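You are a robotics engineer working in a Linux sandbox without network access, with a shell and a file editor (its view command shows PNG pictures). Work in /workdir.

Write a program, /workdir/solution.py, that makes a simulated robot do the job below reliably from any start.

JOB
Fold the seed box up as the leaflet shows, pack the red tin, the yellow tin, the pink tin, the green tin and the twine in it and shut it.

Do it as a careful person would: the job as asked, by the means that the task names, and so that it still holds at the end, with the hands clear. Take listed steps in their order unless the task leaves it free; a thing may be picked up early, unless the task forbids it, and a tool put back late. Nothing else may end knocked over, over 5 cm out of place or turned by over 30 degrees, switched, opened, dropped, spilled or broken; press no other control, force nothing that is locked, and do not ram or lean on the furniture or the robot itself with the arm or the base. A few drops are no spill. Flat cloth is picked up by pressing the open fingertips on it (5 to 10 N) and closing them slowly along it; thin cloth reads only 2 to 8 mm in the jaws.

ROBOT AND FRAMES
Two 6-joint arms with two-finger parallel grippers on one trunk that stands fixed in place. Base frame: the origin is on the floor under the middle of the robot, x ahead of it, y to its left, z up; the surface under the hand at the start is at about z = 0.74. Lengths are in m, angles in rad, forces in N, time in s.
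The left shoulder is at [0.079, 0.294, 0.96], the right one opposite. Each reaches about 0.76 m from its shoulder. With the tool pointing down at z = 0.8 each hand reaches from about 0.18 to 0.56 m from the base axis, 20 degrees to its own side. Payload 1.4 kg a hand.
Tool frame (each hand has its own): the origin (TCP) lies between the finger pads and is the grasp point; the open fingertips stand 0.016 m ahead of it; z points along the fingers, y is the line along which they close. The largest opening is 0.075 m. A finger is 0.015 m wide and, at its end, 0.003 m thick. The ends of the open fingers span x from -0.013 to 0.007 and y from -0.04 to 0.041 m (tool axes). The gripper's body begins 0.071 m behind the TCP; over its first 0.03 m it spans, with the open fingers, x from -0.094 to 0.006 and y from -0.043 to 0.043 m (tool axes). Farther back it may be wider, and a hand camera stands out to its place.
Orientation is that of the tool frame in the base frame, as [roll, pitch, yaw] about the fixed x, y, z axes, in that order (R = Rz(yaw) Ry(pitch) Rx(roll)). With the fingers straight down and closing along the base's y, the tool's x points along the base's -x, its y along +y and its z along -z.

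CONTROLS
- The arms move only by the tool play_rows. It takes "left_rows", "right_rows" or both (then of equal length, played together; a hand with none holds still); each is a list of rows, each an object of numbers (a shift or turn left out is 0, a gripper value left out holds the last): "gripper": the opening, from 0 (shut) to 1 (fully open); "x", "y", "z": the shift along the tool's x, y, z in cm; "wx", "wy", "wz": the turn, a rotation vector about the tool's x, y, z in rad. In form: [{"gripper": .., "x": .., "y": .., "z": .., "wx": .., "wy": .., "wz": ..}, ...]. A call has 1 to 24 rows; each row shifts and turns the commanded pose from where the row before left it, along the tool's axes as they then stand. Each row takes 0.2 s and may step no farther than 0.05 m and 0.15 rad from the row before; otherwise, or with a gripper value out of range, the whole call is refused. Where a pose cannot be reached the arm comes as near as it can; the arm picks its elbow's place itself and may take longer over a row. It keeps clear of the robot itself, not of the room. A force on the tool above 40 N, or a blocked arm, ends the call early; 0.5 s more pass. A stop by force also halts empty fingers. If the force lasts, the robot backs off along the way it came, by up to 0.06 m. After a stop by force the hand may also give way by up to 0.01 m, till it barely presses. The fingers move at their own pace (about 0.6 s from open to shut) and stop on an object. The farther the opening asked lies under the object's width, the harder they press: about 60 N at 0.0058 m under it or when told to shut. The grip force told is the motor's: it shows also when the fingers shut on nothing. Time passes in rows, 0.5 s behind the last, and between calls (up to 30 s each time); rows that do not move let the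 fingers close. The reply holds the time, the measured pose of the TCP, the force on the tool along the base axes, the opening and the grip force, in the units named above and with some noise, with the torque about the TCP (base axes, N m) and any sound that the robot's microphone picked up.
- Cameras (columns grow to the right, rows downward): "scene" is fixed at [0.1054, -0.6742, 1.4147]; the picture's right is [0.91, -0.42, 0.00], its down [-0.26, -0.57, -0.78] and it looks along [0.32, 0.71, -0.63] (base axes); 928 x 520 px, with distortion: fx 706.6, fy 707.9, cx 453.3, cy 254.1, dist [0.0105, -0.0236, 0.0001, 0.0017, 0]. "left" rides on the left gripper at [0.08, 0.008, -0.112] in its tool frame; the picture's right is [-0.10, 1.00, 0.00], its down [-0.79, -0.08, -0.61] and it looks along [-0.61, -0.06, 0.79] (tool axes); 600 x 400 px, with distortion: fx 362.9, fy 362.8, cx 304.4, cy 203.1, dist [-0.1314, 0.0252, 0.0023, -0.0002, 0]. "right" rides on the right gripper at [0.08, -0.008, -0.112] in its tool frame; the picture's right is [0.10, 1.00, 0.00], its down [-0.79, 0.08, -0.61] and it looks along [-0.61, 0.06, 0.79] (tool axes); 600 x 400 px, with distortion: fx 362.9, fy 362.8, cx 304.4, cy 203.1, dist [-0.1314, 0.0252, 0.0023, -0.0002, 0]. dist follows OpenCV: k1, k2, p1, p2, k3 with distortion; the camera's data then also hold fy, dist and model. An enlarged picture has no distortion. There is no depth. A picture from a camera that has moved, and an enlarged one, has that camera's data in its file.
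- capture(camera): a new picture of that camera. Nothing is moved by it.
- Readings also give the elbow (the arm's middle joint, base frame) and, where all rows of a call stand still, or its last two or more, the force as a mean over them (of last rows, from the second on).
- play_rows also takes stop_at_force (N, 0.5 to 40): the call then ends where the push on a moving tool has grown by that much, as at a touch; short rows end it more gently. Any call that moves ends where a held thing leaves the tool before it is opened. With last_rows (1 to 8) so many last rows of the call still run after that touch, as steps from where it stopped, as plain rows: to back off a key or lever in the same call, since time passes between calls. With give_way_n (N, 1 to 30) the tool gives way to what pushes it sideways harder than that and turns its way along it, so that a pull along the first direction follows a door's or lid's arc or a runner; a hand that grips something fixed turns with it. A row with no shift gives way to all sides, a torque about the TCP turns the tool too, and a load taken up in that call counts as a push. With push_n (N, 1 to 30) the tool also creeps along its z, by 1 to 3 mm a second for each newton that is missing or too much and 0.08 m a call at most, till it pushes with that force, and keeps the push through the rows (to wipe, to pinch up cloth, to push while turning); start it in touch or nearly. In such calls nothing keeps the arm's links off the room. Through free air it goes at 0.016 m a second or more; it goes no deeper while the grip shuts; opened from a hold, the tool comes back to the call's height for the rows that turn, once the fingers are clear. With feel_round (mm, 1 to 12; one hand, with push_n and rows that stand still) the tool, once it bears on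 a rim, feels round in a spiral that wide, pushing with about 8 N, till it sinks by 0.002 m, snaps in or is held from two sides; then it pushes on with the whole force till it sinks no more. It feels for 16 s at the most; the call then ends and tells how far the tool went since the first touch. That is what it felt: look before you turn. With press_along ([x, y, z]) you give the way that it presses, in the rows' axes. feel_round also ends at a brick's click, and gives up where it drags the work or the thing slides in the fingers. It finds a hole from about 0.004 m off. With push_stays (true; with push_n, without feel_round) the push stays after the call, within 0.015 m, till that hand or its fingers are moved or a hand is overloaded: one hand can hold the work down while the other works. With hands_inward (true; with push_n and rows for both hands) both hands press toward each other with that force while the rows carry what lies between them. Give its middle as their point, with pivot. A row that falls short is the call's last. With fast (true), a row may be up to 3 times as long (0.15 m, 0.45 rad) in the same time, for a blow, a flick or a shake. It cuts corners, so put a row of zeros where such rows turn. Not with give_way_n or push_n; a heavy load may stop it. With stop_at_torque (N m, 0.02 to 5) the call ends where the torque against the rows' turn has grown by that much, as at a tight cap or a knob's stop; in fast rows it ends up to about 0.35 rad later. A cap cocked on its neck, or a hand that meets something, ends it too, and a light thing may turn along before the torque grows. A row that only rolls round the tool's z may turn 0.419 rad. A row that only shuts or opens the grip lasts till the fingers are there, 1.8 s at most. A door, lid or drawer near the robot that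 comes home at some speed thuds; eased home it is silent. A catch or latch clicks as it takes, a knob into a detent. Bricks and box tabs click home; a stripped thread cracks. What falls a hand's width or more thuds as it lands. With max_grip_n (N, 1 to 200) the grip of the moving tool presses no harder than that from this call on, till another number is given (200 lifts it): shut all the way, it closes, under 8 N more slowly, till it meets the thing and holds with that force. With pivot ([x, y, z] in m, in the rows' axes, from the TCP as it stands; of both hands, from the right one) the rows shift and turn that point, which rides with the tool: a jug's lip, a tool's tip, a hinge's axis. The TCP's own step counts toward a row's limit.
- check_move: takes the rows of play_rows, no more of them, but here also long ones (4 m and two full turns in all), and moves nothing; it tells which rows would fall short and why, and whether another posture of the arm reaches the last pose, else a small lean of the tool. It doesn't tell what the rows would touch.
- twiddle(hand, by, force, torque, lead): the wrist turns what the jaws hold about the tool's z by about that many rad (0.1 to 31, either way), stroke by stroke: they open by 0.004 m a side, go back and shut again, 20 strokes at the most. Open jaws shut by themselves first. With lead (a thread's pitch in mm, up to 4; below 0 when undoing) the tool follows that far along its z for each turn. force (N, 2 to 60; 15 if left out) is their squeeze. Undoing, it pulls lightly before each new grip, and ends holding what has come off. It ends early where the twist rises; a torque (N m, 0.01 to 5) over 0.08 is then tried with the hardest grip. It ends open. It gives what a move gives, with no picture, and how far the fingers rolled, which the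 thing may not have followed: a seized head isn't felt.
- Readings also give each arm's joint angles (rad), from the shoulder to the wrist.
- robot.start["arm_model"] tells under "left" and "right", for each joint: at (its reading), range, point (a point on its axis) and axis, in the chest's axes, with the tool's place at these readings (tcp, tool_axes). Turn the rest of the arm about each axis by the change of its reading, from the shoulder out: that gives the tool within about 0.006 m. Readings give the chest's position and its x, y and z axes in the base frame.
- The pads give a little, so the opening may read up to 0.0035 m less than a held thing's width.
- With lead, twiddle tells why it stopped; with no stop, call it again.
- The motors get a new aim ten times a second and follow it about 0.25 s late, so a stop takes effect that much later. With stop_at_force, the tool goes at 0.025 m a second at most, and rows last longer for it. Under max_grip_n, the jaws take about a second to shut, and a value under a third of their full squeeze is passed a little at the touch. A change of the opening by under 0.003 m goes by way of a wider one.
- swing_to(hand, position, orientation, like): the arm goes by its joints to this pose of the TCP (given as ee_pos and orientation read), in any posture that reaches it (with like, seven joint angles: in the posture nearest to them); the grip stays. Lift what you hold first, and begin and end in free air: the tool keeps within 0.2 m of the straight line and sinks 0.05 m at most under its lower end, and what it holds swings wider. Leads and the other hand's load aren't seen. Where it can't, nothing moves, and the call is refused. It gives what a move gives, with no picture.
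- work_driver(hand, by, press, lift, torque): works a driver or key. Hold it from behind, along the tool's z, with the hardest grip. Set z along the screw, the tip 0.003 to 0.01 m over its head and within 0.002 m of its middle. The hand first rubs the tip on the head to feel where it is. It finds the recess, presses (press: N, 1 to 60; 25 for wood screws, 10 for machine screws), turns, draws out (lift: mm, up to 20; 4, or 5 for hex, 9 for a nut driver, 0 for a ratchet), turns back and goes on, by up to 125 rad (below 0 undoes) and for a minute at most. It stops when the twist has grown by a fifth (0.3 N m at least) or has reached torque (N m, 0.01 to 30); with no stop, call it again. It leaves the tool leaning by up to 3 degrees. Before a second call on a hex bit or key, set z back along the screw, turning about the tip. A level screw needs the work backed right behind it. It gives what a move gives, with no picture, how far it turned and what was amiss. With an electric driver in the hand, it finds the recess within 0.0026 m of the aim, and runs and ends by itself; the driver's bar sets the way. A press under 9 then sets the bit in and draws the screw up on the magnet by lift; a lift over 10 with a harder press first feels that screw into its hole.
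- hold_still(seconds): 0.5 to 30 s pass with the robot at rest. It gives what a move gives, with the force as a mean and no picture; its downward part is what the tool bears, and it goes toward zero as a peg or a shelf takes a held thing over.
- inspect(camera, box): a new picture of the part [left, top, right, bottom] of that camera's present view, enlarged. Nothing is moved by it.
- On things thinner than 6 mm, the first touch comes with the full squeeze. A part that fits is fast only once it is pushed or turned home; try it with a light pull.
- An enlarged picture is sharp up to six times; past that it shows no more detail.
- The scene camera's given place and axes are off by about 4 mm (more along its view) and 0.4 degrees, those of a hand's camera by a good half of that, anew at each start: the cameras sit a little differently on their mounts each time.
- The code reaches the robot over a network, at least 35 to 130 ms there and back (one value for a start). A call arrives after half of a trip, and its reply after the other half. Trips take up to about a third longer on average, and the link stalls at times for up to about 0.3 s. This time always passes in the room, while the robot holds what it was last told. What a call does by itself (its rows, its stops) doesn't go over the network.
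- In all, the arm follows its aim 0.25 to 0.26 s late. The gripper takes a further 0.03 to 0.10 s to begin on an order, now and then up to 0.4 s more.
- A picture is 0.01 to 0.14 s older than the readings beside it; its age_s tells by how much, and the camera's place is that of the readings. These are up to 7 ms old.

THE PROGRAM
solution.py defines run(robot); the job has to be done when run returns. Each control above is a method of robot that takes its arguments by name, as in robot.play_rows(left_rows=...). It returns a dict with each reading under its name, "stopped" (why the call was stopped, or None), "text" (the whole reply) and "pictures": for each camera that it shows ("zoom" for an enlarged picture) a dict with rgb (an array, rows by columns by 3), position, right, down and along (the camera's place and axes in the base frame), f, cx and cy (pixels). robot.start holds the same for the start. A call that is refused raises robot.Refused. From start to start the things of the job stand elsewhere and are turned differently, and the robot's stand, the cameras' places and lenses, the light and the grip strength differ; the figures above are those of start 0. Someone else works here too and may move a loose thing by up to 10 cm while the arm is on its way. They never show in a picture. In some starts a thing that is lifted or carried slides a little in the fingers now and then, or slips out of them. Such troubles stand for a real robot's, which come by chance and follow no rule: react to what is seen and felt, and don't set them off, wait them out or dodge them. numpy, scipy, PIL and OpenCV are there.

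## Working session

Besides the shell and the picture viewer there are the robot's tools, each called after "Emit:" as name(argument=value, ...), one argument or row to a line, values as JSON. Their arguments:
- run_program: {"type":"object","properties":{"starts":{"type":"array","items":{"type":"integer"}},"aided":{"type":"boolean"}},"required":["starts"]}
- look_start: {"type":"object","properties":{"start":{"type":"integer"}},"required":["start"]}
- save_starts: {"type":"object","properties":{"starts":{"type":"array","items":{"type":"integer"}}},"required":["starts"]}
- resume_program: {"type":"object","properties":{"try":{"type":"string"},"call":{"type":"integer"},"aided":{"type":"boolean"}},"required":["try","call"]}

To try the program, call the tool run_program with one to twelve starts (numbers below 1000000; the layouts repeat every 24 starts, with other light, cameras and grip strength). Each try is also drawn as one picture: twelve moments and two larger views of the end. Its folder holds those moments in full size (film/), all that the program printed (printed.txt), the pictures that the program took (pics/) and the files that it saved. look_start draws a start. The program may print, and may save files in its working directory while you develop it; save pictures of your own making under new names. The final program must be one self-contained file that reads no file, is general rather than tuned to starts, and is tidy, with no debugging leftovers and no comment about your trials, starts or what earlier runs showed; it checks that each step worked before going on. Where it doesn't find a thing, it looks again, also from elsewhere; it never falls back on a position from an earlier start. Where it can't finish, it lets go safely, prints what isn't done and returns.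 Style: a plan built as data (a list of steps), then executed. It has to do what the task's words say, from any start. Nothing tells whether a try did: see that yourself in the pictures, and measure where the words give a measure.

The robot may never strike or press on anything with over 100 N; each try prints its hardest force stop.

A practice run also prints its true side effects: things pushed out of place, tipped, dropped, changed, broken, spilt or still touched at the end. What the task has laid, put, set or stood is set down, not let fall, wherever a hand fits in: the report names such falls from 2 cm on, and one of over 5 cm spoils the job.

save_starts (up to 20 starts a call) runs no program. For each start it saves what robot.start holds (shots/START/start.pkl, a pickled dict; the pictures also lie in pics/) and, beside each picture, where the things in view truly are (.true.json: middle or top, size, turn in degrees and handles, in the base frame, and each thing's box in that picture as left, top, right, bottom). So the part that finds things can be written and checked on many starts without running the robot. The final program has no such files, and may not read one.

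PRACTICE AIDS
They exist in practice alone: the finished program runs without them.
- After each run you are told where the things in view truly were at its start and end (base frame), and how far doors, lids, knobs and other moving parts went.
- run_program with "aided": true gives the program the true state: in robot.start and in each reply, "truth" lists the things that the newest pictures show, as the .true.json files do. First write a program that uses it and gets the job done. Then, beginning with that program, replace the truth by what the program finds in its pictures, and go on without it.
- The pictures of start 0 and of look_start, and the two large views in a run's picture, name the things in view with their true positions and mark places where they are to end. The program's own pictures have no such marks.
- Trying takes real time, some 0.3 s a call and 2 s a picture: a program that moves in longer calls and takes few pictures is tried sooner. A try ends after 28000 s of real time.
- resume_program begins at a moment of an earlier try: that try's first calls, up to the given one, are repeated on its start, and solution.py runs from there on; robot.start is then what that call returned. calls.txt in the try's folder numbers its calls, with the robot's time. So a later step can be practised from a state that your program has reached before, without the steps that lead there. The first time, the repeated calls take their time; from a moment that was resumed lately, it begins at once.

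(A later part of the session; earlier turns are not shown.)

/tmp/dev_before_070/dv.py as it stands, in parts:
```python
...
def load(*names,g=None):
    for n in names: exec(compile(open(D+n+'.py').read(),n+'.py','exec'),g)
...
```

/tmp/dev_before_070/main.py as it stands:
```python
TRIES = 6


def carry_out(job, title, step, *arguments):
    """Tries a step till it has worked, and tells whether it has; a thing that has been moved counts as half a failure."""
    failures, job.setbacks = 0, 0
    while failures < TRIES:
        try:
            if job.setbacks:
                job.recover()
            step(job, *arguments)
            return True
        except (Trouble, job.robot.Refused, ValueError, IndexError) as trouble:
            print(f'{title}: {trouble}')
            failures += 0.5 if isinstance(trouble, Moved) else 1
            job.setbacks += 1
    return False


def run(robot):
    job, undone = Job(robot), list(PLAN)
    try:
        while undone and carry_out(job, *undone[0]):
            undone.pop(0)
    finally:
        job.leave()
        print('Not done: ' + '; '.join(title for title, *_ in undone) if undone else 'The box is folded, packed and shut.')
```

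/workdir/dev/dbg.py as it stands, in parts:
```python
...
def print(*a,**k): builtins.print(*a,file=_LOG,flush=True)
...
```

View /tmp/crop.png

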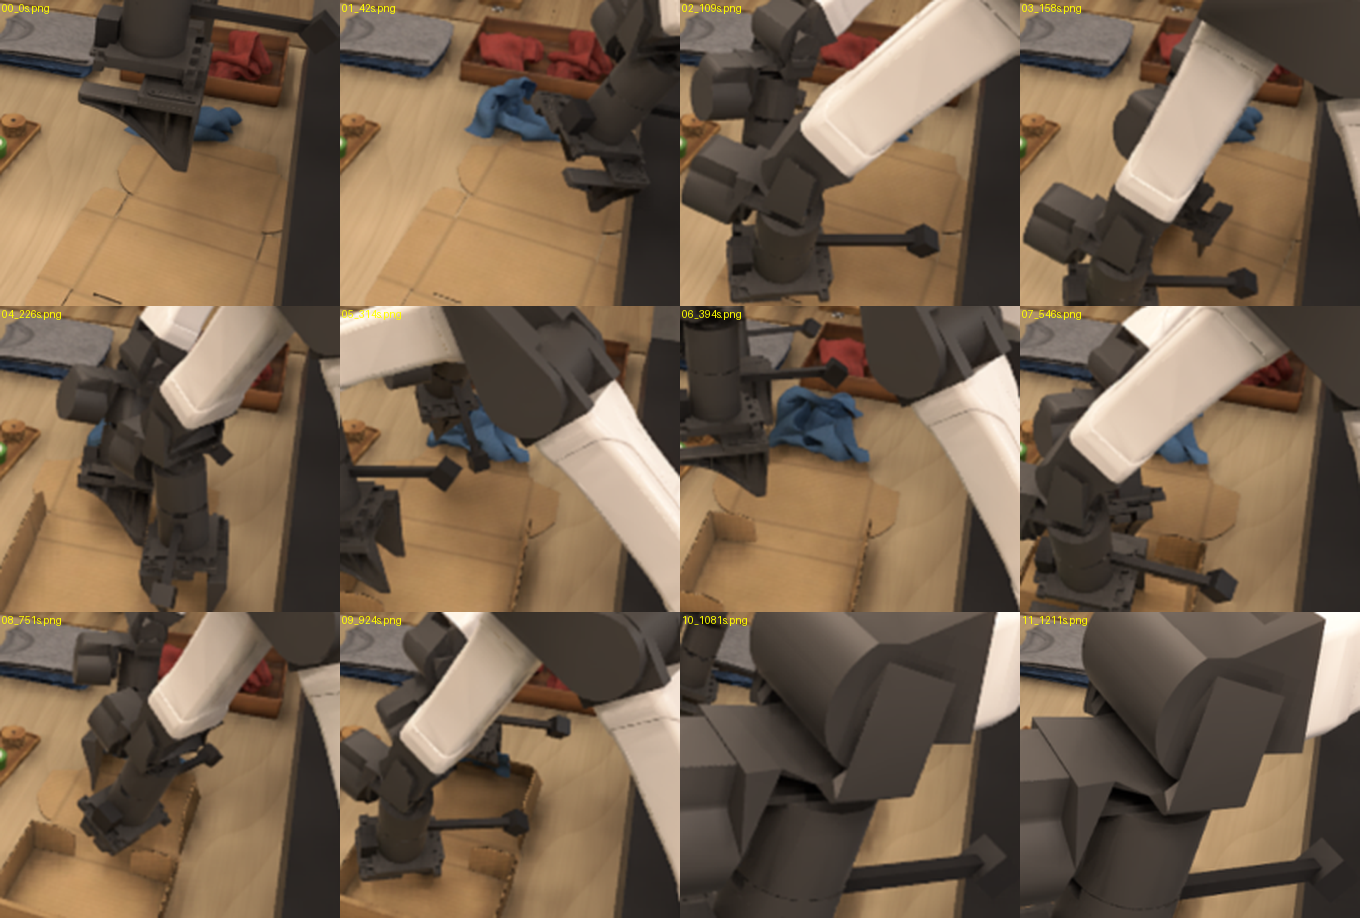

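```bash
cd /workdir; sed -n 420,700p dev/job.py
```

```text
            self.bend(crease, peak + 15 * (crease.rest[0] > 55), 1.0)
            self.look(crease.hand, {name: enough})
        else:
            raise Trouble(f'the {name} does not stay up')
        self.unpin()

    def wait(self, seconds):
        self.hands.take(self.robot.hold_still(seconds=seconds))

    def withdraw(self):
        """Lets go of the card and lifts both hands clear of it, the one that pins it last."""
        order = ('left', 'right') if self.hold and self.hold[0].hand == 'right' else ('right', 'left')
        self.hold = None
        for hand, arm in zip(order, map(self.hands.arm.get, order)):
            _, v, height = apply(inverse(self.world.box), arm.tip)
            behind_lid = hand == 'right' and 'lid' in self.touched and v < -0.02 and 0.02 < height < 0.22
            if height < 0.1 or behind_lid or 0.0015 < arm.width < 0.065 and height < 0.16:
                grip = min(arm.width + 0.02, OPEN) if arm.width > 0.0015 else None
                with suppress(Trouble):
                    self.hands.move({hand: [Key(arm.T, grip, push=arm.push / 2), Key(arm.T, rest=2)]}, max_grip_n=200)
                inward, away = np.array([SHOULDER[hand] - arm.tip, unit(arm.tip - self.hands[other_hand(hand)].tip)]) * [1, 1, 0]
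                for shift in [-0.1 * self.world.box[:3, 1]] * int(behind_lid) + [0 * UP, 0.05 * inward, 0.1 * inward, 0.03 * away, [0.03, 0, 0]]:
                    with suppress(Trouble):
                        self.hands.move({hand: [Key(pose(arm.T[:3, :3], arm.T[:3, 3] + max(0.1 - height, 0.04) * UP + shift), speed=0.08)]})
                        break

    def recover(self):
        """Takes the hands off, finds out how the box now lies, and slides it back if it has strayed."""
        self.withdraw()
        if self.world.goods:
            self.router.go(right=None, left=None)
            with suppress(Moved):
                self.look('left', {name: self.world.fold[name] for name in self.touched}, back=False)
            if self.work and self.touched and not self.world.shut():
                with suppress(Moved):
                    self.place(self.work, 0.004 if self.setbacks < 2 else 0.001)

    def leave(self):
        """Takes both hands off the work and parks them."""
        with suppress(Trouble, self.robot.Refused):
            self.withdraw()
            self.router.go(left=None, right=None)

    def survey(self):
        self.eyes.survey()

    def place(self, work, gain=0.002):
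        """Slides the box to where there is room for the work on its walls, wing or flap, near the middle of both arms' reach.

        After repeated setbacks that middle is drawn by chance, so that the arms come at the box in other postures."""
        def merit(box):
            now, later = (np.clip(self.world.room_on_table(apply(box, RIMS[w])), least, 0.009) for w, least in ((work, -1), ('flap', -0.005)))
            return now + 0.2 * later - np.abs(np.r_[box[:2, 3], yaw_of(box)] - ideal) @ [0.3, 0.02, 0.03] - max(ahead - 0.01 - box[0, 3], 0)
        ahead = max(0.375, self.world.edge + (0.18 if work == 'walls' else 0.12))
        self.work, ideal = work, [ahead, 0.085, 0] + (self.setbacks > 1) * self.eyes.chance.uniform([-0.01, -0.03, -0.1], [0.01, 0.1, 0.2])
        places = product(ahead + np.arange(-0.03, 0.025, 0.005), np.arange(0, 0.33, 0.01), np.radians(np.arange(-15, 16, 3)))
        goal = max((box_frame(*place) for place in places), key=merit)
        if DEV: print('place', (1000 * goal[:2, 3]).round(), np.degrees(yaw_of(goal)).round(), 'room', round(1000 * self.world.room_on_table(apply(goal, RIMS[work]))), 'gain', round(1000 * (merit(goal) - merit(self.world.box)), 1))
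        if merit(goal) > merit(self.world.box) + gain:
            with suppress(Cramped):
                self.drag(goal)

    def drag(self, goal):
        """Slides the box to another place by its raised far side."""
        start, self.touched = self.world.box, ['far side']

        def key(box, stance, height=0, meet=True, **how):
            _, flip, pitch, lean, along = stance
            F, sagged = (panel_frames(box, {'far side': np.radians(a)})['far side'] for a in (lean, self.world.fold['far side']))
            return on_wall(F, 1, flip, pitch, 126, along, height, sagged if meet else None, **how)
        options, lid = [], {name: F for name, F in self.world.frames().items() if name in ('lid', 'flap', 'far wing')}
        for stance in product(HANDS, (1, -1), (0, 15, -15, 30, -30), (self.world.fold['far side'], 90), (0, 35)):
            keys, arm = [key(box, stance, height, grip=40) for box in (start, goal) for height in (0, 55)], self.hands[stance[0]]
            if min(self.world.gap_to_box(balls(arm, arm.joints(k.T)[0], 0.04), lid) for k in keys[:2]) > 0.008:
                options.append((abs(stance[2]) * 2e-4 + (stance[3] + stance[4]) * 1e-4, stance[0], keys, stance))
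        stance = self.arrange(options).stance
        if stance is None:
            raise Cramped('the box cannot be slid to a better place')
        hand = stance[0]
        self.open_to(hand, 40)
        self.router.go(**{hand: key(start, stance, 55).T, other_hand(hand): None})
        self.look(hand)
        start = self.world.box
        self.move(hand, key(start, stance, 25, speed=0.1), key(start, stance, speed=0.06))
        self.hands.settle([hand], within=0.002, tries=2)
        self.move(hand, key(start, stance, meet=False, grip=0, speed=0.04, rest=5), max_grip_n=30)
        aside = moved(start, (0, 0.035, 0))
        if self.world.snagged() and self.world.room_on_table(apply(aside, [p for p in BLANK if p[1] > 0])) > 0.004:
            with suppress(Trouble):
                self.move(hand, key(aside, stance, meet=False, speed=0.07))
        self.move(hand, key(goal, stance, meet=False, speed=0.07))
        self.hands.settle([hand], within=0.002, tries=2)
        self.world.box = goal
        self.move(hand, key(goal, stance, grip=40, rest=2), key(goal, stance, 55, speed=0.1), max_grip_n=200)
        self.look(hand, {'far side': self.world.fold['far side']}, back=False)

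    def shove(self, goal):
        """Slides the box to another place while it is still flat, with both fingertips pressed on its floor."""
        def key(box, height, **how):
            return key_in(box, attitude(turn), (35, -35, 1.5 + height), **how)
        options = []
        for hand, turn in product(HANDS, range(-90, 91, 30)):
            options.append((0, hand, [key(box, height) for box in (self.world.box, goal) for height in (0, 60)], (hand, turn)))
        stance = self.arrange(options).stance
        if stance is None:
            raise Cramped('the box cannot be slid to a better place')
        hand, turn = stance
        self.open_to(hand, 75)
        self.router.go(**{hand: key(self.world.box, 60).T, other_hand(hand): None})
        self.look(hand)
        start, way = self.world.box, -unit(apply(inverse(goal), self.world.box[:3, 3]))
        self.descend(hand, key(start, 0))
        self.move(hand, key(start, 0, push=-3 * UP, rest=1), key(start, 0, push=3 * way - 8 * UP, rest=1), key(goal, 0, push=3 * way - 8 * UP, speed=0.04, rest=2))
        self.world.box = goal
        self.move(hand, key(goal, 0, rest=1), key(goal, 60, speed=0.08))
        self.look(hand, back=False)

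    def side(self, name):
        sign = 1 if name == 'far side' else -1
        spots = [(sign * u, v, abs(u - 30) * 2e-5 + abs(v) * 5e-5) for u in (-20, 10, 40, 65) for v in (-100, -50, -30, 30, 50, 100)]
        self.raise_panel(name, (0, 25, -25), spots, 145, 75)

    def ear(self, name):
        """Grips an ear from above and twists it in, well past square."""
        side = PANELS[name][0]
        s, t = (1 if 'far' in name else -1), (1 if 'front' in name else -1)

        def key(stance, angle, height=0, meet=False, **how):
            _, flip, pitch, lean = stance
            sagged = self.world.frames()[name] if meet else None
            return on_wall(self.world.frames(**{name: angle, side: lean})[name], s, flip, pitch, 130, t * 118, height, sagged, **how)

        def options():
            for stance in product(HANDS, (1, -1), (0, 15, -15, 30, -30), (82, 90)):
                keys = [key(stance, a, grip=10) for a in (60, 100, 152)] + [key(stance, a, h, a < 90, grip=60) for a in (start, 90) for h in (0, 50)]
                yield abs(stance[2]) * 2e-4 + (stance[3] - 82) * 2e-4, stance[0], keys, stance
        start = np.clip(self.world.fold[name], 20, 85)
        spots = [(u, v, (350 - np.hypot(u - 96 * s, v - 73 * t)) * 1e-5) for u in (-60, 0, 60) for v in (-250, -180, 160)]
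        stance, hold = self.make_room(options, spots, [{}])
        hand, self.touched = stance[0], [side, name]
        self.open_to(hold.hand, 0)
        self.open_to(hand, 60)
        self.router.go(**{hold.hand: hold.key(self.world.box, 70).T, hand: key(stance, start, 50, True).T})
        self.look(hand)
        self.pin(hold, 12)
        self.move(hand, key(stance, start, 30, True, speed=0.1), key(stance, start, 0, True, speed=0.06))
        self.hands.settle([hand], within=0.003, tries=1)
        self.move(hand, key(stance, start, grip=0, speed=0.04, rest=5), max_grip_n=15)
        self.move(hand, *[key(stance, a, speed=0.3) for a in np.linspace(start, 152, 9)[1:]])
        self.wait(6)
        if DEV: rep(self, hand)
        self.move(hand, *[key(stance, a, speed=0.3) for a in np.linspace(152, 90, 5)[1:]])
        self.move(hand, key(stance, 90, grip=30, rest=2), key(stance, 90, 50, speed=0.1), max_grip_n=200)
        self.look(hand, {side: self.world.fold[side], name: 88}, back=False)
        self.unpin()
        if self.world.fold[name] < 80:
            raise Trouble(f'the {name} does not stay in')

    def front(self):
        """Raises the front wall, and breaks the inner wall's crease with that wall in the jaws."""
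        spots = [(u, v, abs(u) * 2e-5 + abs(v + 20) * 4e-5) for u in (-30, 0, 30) for v in (-50, -35, -20)]
        crease = self.get_at(self.creases('front', (0, 15, -15), (15, 22, 9, 30, 0, -15)),
                             lambda c: c.approach() + [c.arc(20, 0), c.arc(45, 0), c.held(0, 90), c.held(98, 118)], spots, [{'front': 90}])
        hand = crease.hand
        for attempt in range(7):
            crease.follow(self.world)
            if crease.rest[2] > 20 and crease.rest[0] > 35:
                break
            if crease.rest[0] < 9:
                if attempt > 3:
                    raise Trouble('the front wall does not lift')
                if crease.height() < 6:
                    self.lift_edge(crease, 1 + 0.07 * attempt)
                self.bend(crease, 45, 0.45)
                expected = {'front': 18, 'inner': crease.rest[2]}
            else:
                self.engage(crease, 18)
                self.move(hand, *[crease.arc(a, f, speed=0.06) for a, f in zip(np.linspace(crease.rest[0], 46, 4)[1:], (0.7, 1.4, 2))])
                (x, z), _, _ = crease.touch(crease.bent(46), 18)
                slope = crease.bent(46).sum() + 2
                self.move(hand, crease.outer(x, z, 20, slope - 88, (-2, 1), grip=20), crease.held(46, slope, -2, grip=0, rest=4), max_grip_n=50)
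                self.check_grip(crease)
                self.move(hand, *[crease.held(*k, speed=0.06) for k in ((40, slope, 3), (30, 68, 4.5), (15, 70, 5), (0, 75, 6), (0, 90, 7))])
                self.move(hand, *[crease.held(*k, speed=0.08) for k in ((15, 80, 2), (38, 85, -1), (60, 97, -3), (80, 108, -4), (98, 118, -5))])
                self.wait(2)
                self.move(hand, crease.held(80, 108, -2, speed=0.08), crease.held(58, 95, speed=0.08))
                self.move(hand, crease.held(58, 95, grip=65, rest=2), crease.middle(45, 125, 65, -10, speed=0.1), max_grip_n=200)
                expected = {'front': 50, 'inner': 36}
            self.look(hand, expected)
        else:
            raise Trouble('the front wall does not rise')
        self.unpin()

    def roll(self):
        """Rolls the inner wall over the ears, pinches it to the front wall and presses it down till its tabs click."""
        def behind(c, share, **how):
            angles = c.rest + share * ((90, 6, max(56, c.rest[1:].sum())) - c.rest)
            place = c.touch(angles, 12)[0] + [3 - 2 * share, 0]
            return c.inner(*place, 65, -20, 4.5 * share * direction(angles.sum() + 90), grip=65, **how)

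        def approach(c):
            x, z = c.touch(c.rest)[0]
            if curled:
                return [c.outer(62, 75, 75, -20, grip=75), c.outer(50, 30, 75, -20, speed=0.1)]
            return [c.inner(x + 20, z + 25, 65, -20, grip=65), c.inner(x + 12, z - 12, 65, -20, speed=0.1)]

        def upright(c):
            if curled:
                keys = [c.outer(*45 * direction(a - 2), 75, -20, (-f, 0), speed=0.06) for a, f in zip(np.linspace(c.rest[0], 90, 5), (0, 1, 2, 3, 4))]
                return keys + [c.outer(1.5, 45, 50, -20, (-4, 0), grip=50, rest=2)]
            return [behind(c, share, speed=0.06) for share in np.linspace(0, 1, 5)]
        curled = self.world.fold['top'] + self.world.fold['inner'] > 80
        if self.world.fold['front'] > 84 and self.world.fold['inner'] > 75:
            return
        creases = [c for flip in (1, -1) for c in self.creases('front', (-55 * flip, -40 * flip), (0,), (flip,))]
        spots = [(u, v, abs(u) * 2e-5 + abs(v + 20) * 4e-5) for u in (-30, 0, 30) for v in (-50, -35, -20)]
        crease = self.get_at(creases, lambda c: approach(c) + [c.roll(s, 0) for s in (150, 200, 270)] + [c.palm(0), c.middle(-3.5, 75)], spots, [{'front': 90}], 10)
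        crease.follow(self.world)
        hand, arm = crease.hand, self.hands[crease.hand]
        self.move(hand, *approach(crease))
        self.hands.settle([hand], within=0.003, tries=1)
        self.move(hand, *upright(crease))
        slope, force = 185 if curled else 152, 7
        for _ in range(16):
            self.move(hand, crease.roll(slope + 18, force, speed=0.05, rest=1), max_grip_n=50, loose=True)
            x, z = crease.fingertip(arm)
            slope, force = np.degrees(np.arctan2(z - 57, x + 3)) % 360, np.clip(-arm.needed()[2] + 1, 7, 19)
            if slope > 213:
                break
        else:
            raise Trouble('the inner wall does not go over the ears')
        keys = [crease.roll(s, 14, speed=0.1, rest=rest) for s, rest in ((245, 0), (258, 0), (270, 10))]
        for key in keys:
            key.grip = 0
        self.hands.heard = ''
        self.move(hand, *keys, loose=True)
        for _ in range(5):
            if self.seat(crease):
                break
        self.move(hand, crease.palm(26, grip=18, rest=4), max_grip_n=12, loose=True)
        self.move(hand, crease.palm(3, grip=45, rest=2), crease.middle(-3.5, 75, speed=0.1), max_grip_n=200, loose=True)
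        if 'click' not in self.hands.heard:
            self.world.fold.update(front=52, top=27, inner=70)
            raise Trouble('the tabs do not click into their slots')
        self.world.fold.update({name: 90 for name in PANELS if 'side' in name or name.endswith('ear')}, top=88)
        self.look(hand, {'front': 89, 'inner': 92}, back=False)
        self.unpin()
        if self.world.fold['front'] < 84 or self.world.fold['inner'] < 75:
            raise Trouble('the front wall does not hold')

    def seat(self, crease):
        """Pinches the rolled wall flat, presses on its top and eases the pinch; tells whether the tabs have clicked."""
        move = partial(self.move, crease.hand, loose=True)
        move(crease.middle(-3.5, 17, 10, push=(0, -3), grip=0, speed=0.06, rest=6), max_grip_n=55)
        opening = 1000 * self.hands[crease.hand].width + 3
        move(crease.middle(1.5 - opening / 2, 17, opening, push=(0, -4), grip=opening, rest=3))
        move(crease.palm(4, speed=0.05, rest=1), crease.palm(10, rest=1), crease.palm(18, rest=1), crease.palm(26, rest=4))
        for squeeze in (35, 0) * 3:
            if 'click' in self.hands.heard:
                return True
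            if squeeze:
                move(crease.palm(27, grip=0, rest=7), max_grip_n=squeeze)
            else:
                move(*[crease.palm(27, sway, grip=14, rest=2) for sway in (4, -4, 4, -4, 0)])
        if 'click' not in self.hands.heard:
            move(crease.palm(3, grip=14, rest=2))
        return 'click' in self.hands.heard

    def wing(self, name):
        sign = 1 if 'far' in name else -1
        spots = [(sign * u, v, abs(u - 30) * 2e-5 + abs(v + 215) * 5e-5) for u in (-20, 10, 40) for v in (-255, -240, -185, -165, -145)]
        self.raise_panel(name, (-215, -200, -230), spots, 168, 87)

    def flap(self):
        """Lifts the lid by its flap, takes the flap in the jaws and lays the lid down again under it."""
        def top(c):
            return max(min(48 - 0.74 * c.rest[1], 45), c.rest[0] + 5)
        spots = [(u, v, abs(u) * 2e-5 + abs(v + 50) * 8e-5) for u in (-30, 0, 30) for v in (-50, -35, -20, 10)]
        crease = self.get_at(self.creases('back', (0, 25, -25)),
                             lambda c: c.approach() + [c.arc(20, 0), c.arc(top(c), 0), c.held(56, 70), c.held(64, 68), c.held(9, 95), c.held(9, 122)],
                             spots, [{'back': 60}])
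```

```bash
cd /workdir; cat dev/eyes.py; cat dev/plan.py dev/main.py
```

```text
class Moved(Trouble):
    """A thing is not where it was."""


class Eyes:
    """Takes pictures with the hands' cameras and keeps the world up to date from them."""

    def __init__(self, robot, hands, world, router):
        self.robot, self.hands, self.world, self.router = robot, hands, world, router
        self.lenses = {h: View(robot.start['pictures'][h]) for h in HANDS}
        self.mounts = {h: inverse(read_pose(h, robot.start)) @ self.lenses[h].T for h in HANDS}
        self.chance = np.random.default_rng(1)

    def outlook(self, hand, q):
        """What a hand's camera would have in view with the arm's joints at q."""
        arm, view = self.hands[hand], copy.copy(self.lenses[hand])
        view.posture = hand, q, arm.side.copy(), self.mounts[hand]
        view.T = camera_pose(*view.posture, arm.error)
        view.free = uncovered(view, [balls(a, q if a is arm else a.q, a.width) for a in self.hands.arm.values()])
        return view

    def picture(self, hand):
        reply = self.robot.capture(camera=hand)
        taken = View(reply['pictures'][hand])
        view = self.outlook(hand, solve_joints(hand, taken.T @ inverse(self.mounts[hand]))[0])
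        view.rgb = taken.rgb
        if DEV: keep(self, view, reply)
        return view

    def viewpoint(self, hand, target, R, distance):
        """The joints with which the camera has the target in the free, upper half of its picture; None if there is no room."""
        arm, partner = self.hands[hand], self.hands[other_hand(hand)]
        q, reach = arm.joints(pose(R, target - R @ apply(self.mounts[hand], distance * unit([0, -0.25, 1]))))
        if reach > 0.1 and self.router.gap(arm, q, self.world.frames(), balls(partner, partner.q, partner.width)) > 0.025:
            return q
        return None

    def viewpoints(self, hand, target, scatter, distances, count):
        """Viewpoints drawn by chance, half of them with the hand turned much as it is now."""
        found, draw = [], self.chance.uniform
        for n in range(12 * count):
            R = attitude(draw(-130, 130), draw(-25, 25), draw(-25, 25)) if n % 2 else from_rotvec(draw(-0.6, 0.6, 3)) @ self.hands[hand].T[:3, :3]
            q = self.viewpoint(hand, target + draw(-1, 1, 3) * scatter, R, draw(*distances)) if R[2, 2] < -0.7 else None
            if q is not None and forward(hand, q)[2, 3] > TABLE + 0.5 * distances[0]:
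                found.append(q)
            if len(found) == count:
                break
        return found

    def go_to_first(self, hand, choices):
        """Takes the hand to the first of these joint places that a free way leads to, and leaves the other hand alone."""
        for q in choices[:6]:
            way = self.router.way(hand, self.hands[hand].aim, q, self.hands[other_hand(hand)].q)
            if way:
                with suppress(Short):
                    self.hands.travel(hand, way)
                    return True
        return False

    def track(self, hand, unsure, wide, most=3):
        """The fit to as many pictures, each from where it tells most, as it takes to be sure; None if nothing fits."""
        tracker, arm, fit = Tracker(self.world, unsure), self.hands[hand], None
        for count in range(most):
            if count or wide or most > 1 and tracker.doubts([self.outlook(hand, arm.q)])[0] > 0.03:
                _, panels, corners = tracker.corners(tracker.box, tracker.angles)
                target = corners[panels == panels[-1]].mean(0) * 0.7 + corners[panels == 0].mean(0) * 0.3
                choices = self.viewpoints(hand, target, np.array([0.05, 0.05, 0]), (0.28, 0.36) if wide else (0.17, 0.3), 24)
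                costs = tracker.doubts([self.outlook(hand, q) for q in choices]) * [1 + 0.1 * np.abs(q - arm.q).max() for q in choices]
                if not self.go_to_first(hand, [choices[k] for k in np.argsort(costs)]) and count:
                    break
            tracker.add(self.picture(hand))
            fit, lead = tracker.fit(wide and tracker.box is self.world.box)
            if fit.share > 0.65:
                tracker.box, tracker.angles = fit.box, fit.angles
            doubt = tracker.doubts([None])[0]
            if DEV: print(f'  view {count} {"wide" * wide} share {fit.share:.2f} score {fit.score:.0f} lead {lead:.0f} doubt {1000 * doubt:.1f}', {short(n): round(fit.angles[NAMES.index(n)]) for n in unsure})
            if fit.share > 0.8 and lead > 8 and doubt < 0.003 and count >= bool(unsure):
                break
        return fit if fit.share > 0.72 and fit.score > 0 and doubt < 0.008 else None

    def accept(self, fit):
        change = inverse(self.world.box) @ fit.box
        self.world.box, self.world.fold = fit.box, dict(zip(NAMES, fit.angles))
        if DEV: report_look(self)
        if np.linalg.norm(change[:2, 3]) > 0.015 or abs(yaw_of(change)) > 0.1:
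            raise Moved('the box has shifted')

    def look(self, hand, expected=None, back=True):
        """Finds the box's place, and the angles of the panels that are expected to have changed."""
        arm, unsure = self.hands[hand], list(expected or ())
        self.world.fold.update(expected or {})
        home, fits = arm.aim - PLAY * arm.side, []
        for wide in (False, True, True):
            fits += filter(None, [self.track(hand, unsure, wide)])
            if any(fit.share > 0.8 for fit in fits):
                break
            carriers = CARRIES[:, [NAMES.index(name) for name in unsure]].any(1)
            unsure = [name for name in np.array(NAMES)[carriers] if name not in ('floor', 'top')]
        if not fits:
            raise Trouble('the box does not look as expected')
        self.accept(max(fits, key=lambda fit: fit.share))
        if back and np.abs(arm.aim - home).max() > 0.02 and not self.go_to_first(hand, [home]):
            raise Trouble('no free way back to the work')

    def first_look(self, hand, x, y, yaw):
        """The flat blank's place as one picture from above shows it, or None."""
        self.router.go(**{hand: at_tip(attitude(yaw, -12), [x, y, 0.97]), other_hand(hand): None})
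        return locate_blank(self.picture(hand))

    def spread_viewpoints(self, hand, count):
        """Views of the blank in postures as unlike each other as the arm allows."""
        found, draw = [], self.chance.uniform
        for _ in range(600):
            target = apply(self.world.box, [draw(-0.06, 0.06), draw(-0.2, 0.1), 0])
            q = self.viewpoint(hand, target, attitude(draw(-130, 130), draw(-25, 20), draw(-25, 25)), draw(0.22, 0.3))
            if q is not None and forward(hand, q)[2, 3] > TABLE + 0.13 and solve_joints(hand, forward(hand, q))[1] > 0.17:
                found.append(q)
        chosen = found[:1]
        while len(chosen) < min(count, len(found)):
            chosen.append(max(found, key=lambda q: min(np.linalg.norm((q - c) * [2, 2, 2, 1.5, 1.5, 0.6]) for c in chosen)))
        return sorted(chosen, key=lambda q: q[5])

    def overview(self, hand, x, y, turn=0):
        """A picture of a place of the table from high above, or None where the hand cannot get there."""
        bearing = np.degrees(np.arctan2(y - SHOULDER[hand][1], x - SHOULDER[hand][0])) + turn
        choices = [self.viewpoint(hand, np.array([x, y, TABLE]), attitude(bearing, pitch), distance)
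                   for distance, pitch in product((0.34, 0.3, 0.26), (-10, 0, 10, 20, 30, 45))]
        if self.go_to_first(hand, [q for q in choices if q is not None and forward(hand, q)[2, 3] > TABLE + 0.14]):
            return self.picture(hand)
        return None

    def learn_errors(self, views):
        """Fits the blank's place and the arms' errors to the pictures, beginning with where each hand by itself sees the blank."""
        places = {}
        for hand in HANDS:
            found = list(islice(filter(None, (locate_blank(view) for view in views if view.posture[0] == hand)), 3))
            places[hand] = box_frame(*np.median(found, 0)) if len(found) == 3 else self.world.box
        for least in (2, 5):
            shots = [(view.posture, *placed) for view in views for placed in [place_camera(view, places[view.posture[0]])] if placed]
            if min(sum(shot[0][0] == hand for shot in shots) for hand in HANDS) < least:
                raise Trouble('too few pictures show the flat box')
            errors, self.world.box = calibrate(shots, self.world.box)
            places = dict.fromkeys(HANDS, self.world.box)
            for view in views:
                view.T = camera_pose(*view.posture, errors[view.posture[0]])
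        for hand in HANDS:
            self.hands[hand].error = errors[hand]

    def map_table(self, views):
        """Finds the goods, the table's edge and whatever else stands on the table."""
        world = self.world
        for name in GOODS:
            sightings = list(filter(None, [spot(view, name, (0.6, 0.03, SHELF), 0.36) for view in views[9:]]))
            world.goods[name] = max(sightings, key=lambda s: s[1])[0] if sightings else self.search(name)
        bare = bare_table(views, world.box)
        world.edge = table_edge(bare, world.box)
        heights = clutter_heights(bare | (GRID[..., 0] < max(world.edge + 0.015, 0.2)), np.array(list(world.goods.values())))
        world.furnish(heights)
        if world.snagged():
            towed = np.all(np.abs(apply(inverse(world.box), GRID)[..., :2] - [0, -0.3]) < [0.11, 0.025], -1)
            world.furnish(np.maximum(heights, 0.01 * towed))

    def survey(self):
        """Finds the flat blank, learns from pictures of it how the arms differ from their readings, and maps the table."""
        for place in (('left', 0.28, 0.1, 0), ('right', 0.28, -0.05, 0), ('left', 0.3, 0.25, 0), ('left', 0.35, 0.1, -60), ('right', 0.35, 0, 60)):
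            first = self.first_look(*place)
            if first:
                break
        else:
            raise Trouble('the flat box was not found')
        self.world.box = box_frame(*first)
        views, around = [], {'left': ((0.66, 0.05), (0.66, 0.28), (0.45, 0.45)), 'right': ((0.66, 0.0), (0.64, -0.2), (0.42, -0.3))}
        for hand in HANDS[::-1]:
            self.router.go(**{other_hand(hand): None})
            views += [self.picture(hand) for q in self.spread_viewpoints(hand, 9) if self.go_to_first(hand, [q])]
            views += filter(None, [self.overview(hand, *spot) for spot in around[hand]])
        last = self.first_look(*place)
        if not last or np.any(np.abs(np.subtract(last, first)) > [0.005, 0.005, 0.03]):
            raise Moved('the flat box has shifted')
        self.learn_errors(views)
        self.map_table(views)
        if DEV: report_survey(self, self.world.edge)

    def sight(self, hand, name, foot, bearing):
        """Where a thing stands, by a close look at the place where it should be, or else by a search."""
        choices = [self.viewpoint(hand, foot + 0.02 * UP, attitude(bearing, pitch), distance)
                   for pitch, distance in product((8, 18, 28, 33, 38), (0.21, 0.25, 0.3))]
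        seen = self.go_to_first(hand, [q for q in choices if q is not None]) and spot(self.picture(hand), name, foot, 0.03)
        if DEV: report_good(self, name, seen or None)
        return seen[0] if seen else self.search(name, foot)

    def search(self, name, around=None):
        """Looks for a thing from above: where it was, then all over the table."""
        box = self.world.box[:2, 3]
        places = [(0.6, 0.15), (0.6, -0.1), box, (0.45, 0.3), (0.45, -0.2), (0.25, 0.2), (0.25, -0.1), (0.7, 0.3), (0.7, -0.2)]
        for n, (x, y) in enumerate(([] if around is None else [around[:2]] * 3) + places):
            hand = 'right' if y < 0 else 'left'
            self.router.go(**{other_hand(hand): None})
            view = self.overview(hand, x, y, (0, 35, -35)[n % 3])
            seen = view and spot(view, name, (x, y, SHELF), 0.3)
            if seen:
                return seen[0]
        raise Trouble(f'the {name} was not found')
PLAN = [
    ('find the flat box and the goods', Job.survey),
    ('far side up', Job.side, 'far side'),
    ('slide the box to where its walls can be folded', Job.place, 'walls'),
    ('near side up', Job.side, 'near side'),
    *[(name + ' in', Job.ear, name) for name in ('far front ear', 'near front ear', 'far back ear', 'near back ear')],
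    ('front wall up', Job.front),
    ('inner wall rolled over the ears', Job.roll),
    ('near wing up', Job.wing, 'near wing'),
    ('slide the box to where its far wing can be folded', Job.place, 'wing'),
    ('far wing up', Job.wing, 'far wing'),
    ('slide the box to where its flap can be folded', Job.place, 'flap', 0.006),
    ('lid flap up', Job.flap),
    *[('pack the ' + name, Job.pack, name) for name in GOODS],
    ('lid over and flap tucked in', Job.shut),
]
TRIES = 9


def carry_out(job, title, step, *arguments):
    """Tries a step till it has worked, and tells whether it has; a thing that has been moved counts as half a failure."""
    failures, job.setbacks = 0, 0
    while failures < TRIES:
        try:
            if job.setbacks:
                job.recover()
            step(job, *arguments)
            return True
        except (Trouble, job.robot.Refused, ValueError, IndexError) as trouble:
            print(f'{title}: {trouble}')
            failures += 0.5 if isinstance(trouble, Moved) else 1
            job.setbacks += 1
    return False


def run(robot):
    job, undone = Job(robot), list(PLAN)
    try:
        while undone and carry_out(job, *undone[0]):
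            undone.pop(0)
    finally:
        job.leave()
        print('Not done: ' + '; '.join(title for title, *_ in undone) if undone else 'The box is folded, packed and shut.')
```

```bash
cd /workdir; cat > /tmp/tw.py <<'E'
# rectify all hand pictures that see a table region
import sys,glob,json,numpy as np,cv2
d=sys.argv[1]; x0,x1,y0,y1=map(float,sys.argv[2].split(',')); N=int(sys.argv[3]) if len(sys.argv)>3 else 12
lo,hi=map(int,sys.argv[4].split(':')) if len(sys.argv)>4 else (0,9999)
cols=int(sys.argv[5]) if len(sys.argv)>5 else 4
W=1360//cols; s=(y1-y0)/W; H=int((x1-x0)/s)
X,Y=np.meshgrid(x1-np.arange(H)*s,y1-np.arange(W)*s,indexing='ij')
P=np.stack([X,Y,np.full_like(X,0.742)],-1)
out=[]
for f in sorted(glob.glob(d+'/pics/*.json'),key=lambda f:int(f.split('/')[-1].split('_')[0])):
    n=int(f.split('/')[-1].split('_')[0])
    if 'true' in f or not lo<=n<=hi or 'scene' in f: continue
    j=json.load(open(f)); 
    R=np.array([j['right'],j['down'],j['along']]); c=(P-j['position'])@R.T
    u,v=c[...,0]/c[...,2],c[...,1]/c[...,2]; r2=u*u+v*v; k=j.get('dist',[0,0]); g=1+k[0]*r2+k[1]*r2*r2
    px,py=u*g*j['f']+j['cx'],v*g*j['f']+j['cy']
    ok=(c[...,2]>0)&(px>0)&(px<600)&(py>0)&(py<330)&(r2<1.3)
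    if ok.mean()>0.6:
        im=cv2.remap(cv2.imread(f[:-5]+'.png'),px.astype('f4'),py.astype('f4'),cv2.INTER_CUBIC)
        for xx in np.arange(np.ceil(x0*20)/20,x1,0.05):
            for yy in np.arange(np.ceil(y0*20)/20,y1,0.05): cv2.circle(im,(int((y1-yy)/s),int((x1-xx)/s)),1,(0,0,255),-1)
        cv2.putText(im,f.split('/')[-1][:-5],(2,12),0,0.45,(0,255,255)); out.append(im)
print(len(out))
if len(out)>N: out=[out[int(i)] for i in np.linspace(0,len(out)-1,N).round()]
while len(out)%cols: out.append(out[0]*0)
cv2.imwrite('/tmp/crop.png',np.vstack([np.hstack(out[i:i+cols]) for i in range(0,len(out),cols)]))
E
python3 /tmp/tw.py runs/072_start23 0.16,0.52,-0.38,-0.08 12
```

```text
16
```

View /tmp/crop.png

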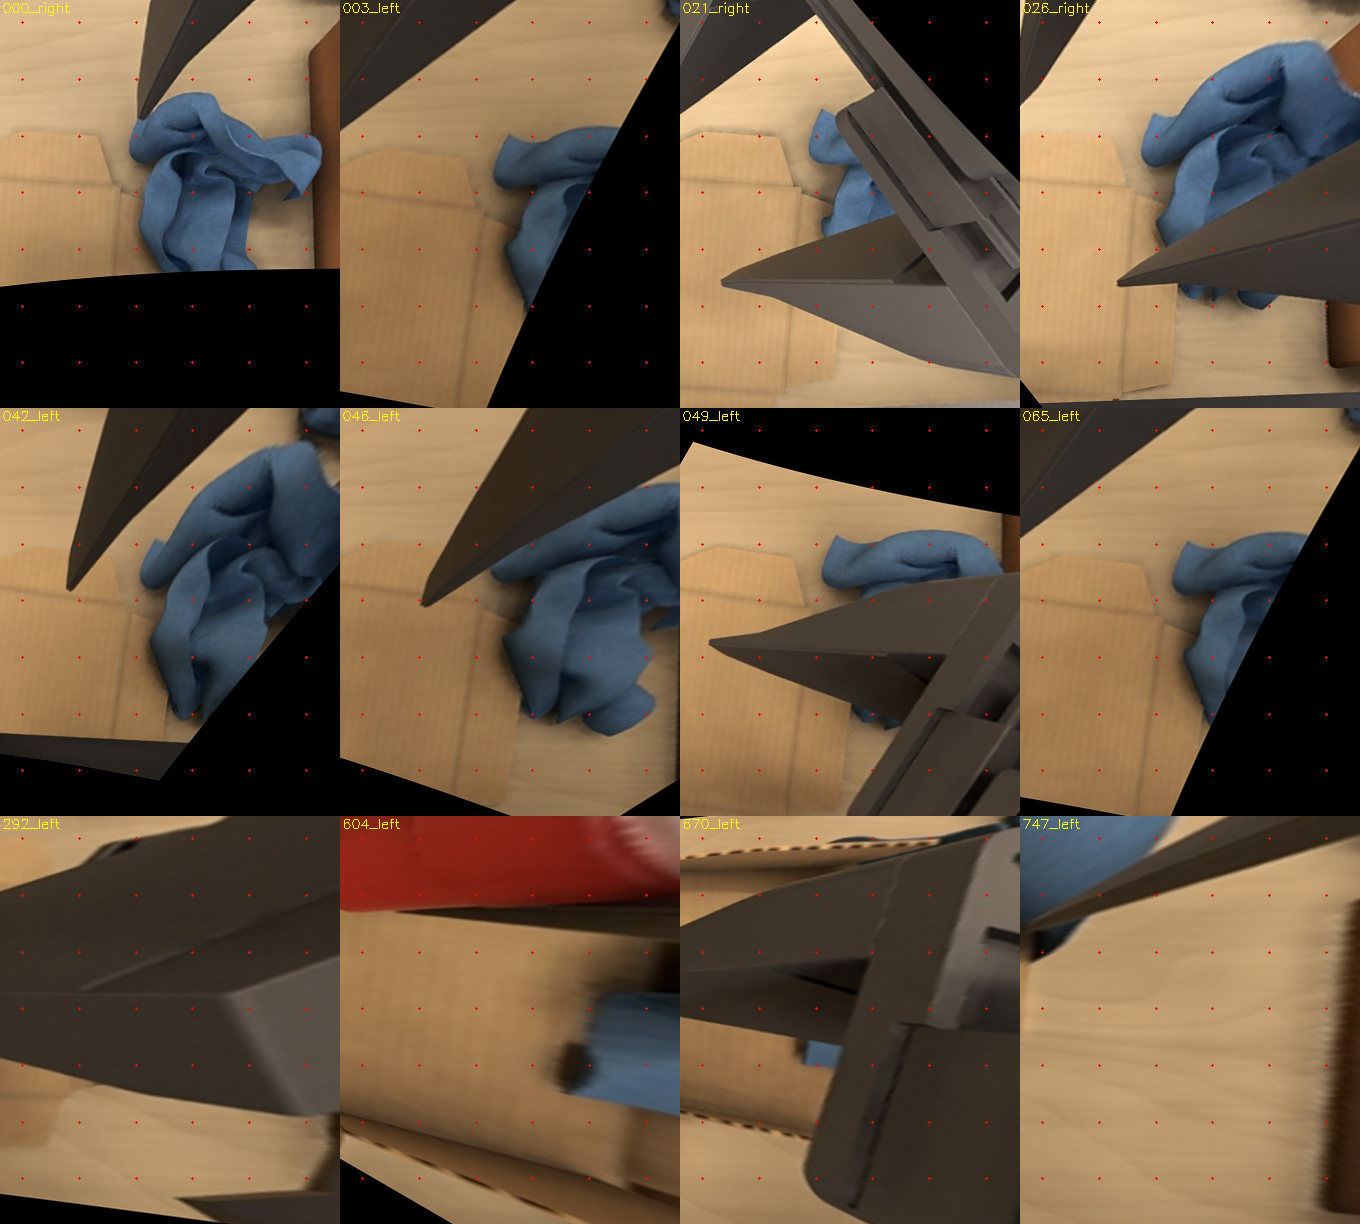

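```bash
cd /workdir; cat > /tmp/bl.py <<'E'
import sys,glob,json,numpy as np,cv2
d=sys.argv[1]; lo,hi=map(int,sys.argv[2].split(':')); N=int(sys.argv[3])
out=[]
for f in sorted(glob.glob(d+'/pics/*.png'),key=lambda f:int(f.split('/')[-1].split('_')[0])):
    n=int(f.split('/')[-1].split('_')[0])
    if not lo<=n<=hi or 'scene' in f: continue
    j=json.load(open(f[:-4]+'.json')); R=np.array([j['right'],j['down'],j['along']]); c=R@(np.array([0.37,-0.2,0.75])-j['position'])
    u,v=c[:2]/c[2]*j['f']+[j['cx'],j['cy']]
    if c[2]<0 or not(-50<u<650 and -50<v<450): continue
    im=cv2.imread(f); b=(im[...,0].astype(int)>im[...,2].astype(int)+25).sum()
    if b>150:
        cv2.putText(im,f.split('/')[-1][:-4],(2,18),0,0.7,(0,255,255)); out.append(cv2.resize(im,(450,300),interpolation=cv2.INTER_AREA))
print(len(out))
if len(out)>N: out=[out[int(i)] for i in np.linspace(0,len(out)-1,N).round()]
while len(out)%3: out.append(out[0]*0)
cv2.imwrite('/tmp/crop.png',np.vstack([np.hstack(out[i:i+3]) for i in range(0,len(out),3)]))
E
python3 /tmp/bl.py runs/072_start23 66:9999 12
```

```text
34
```

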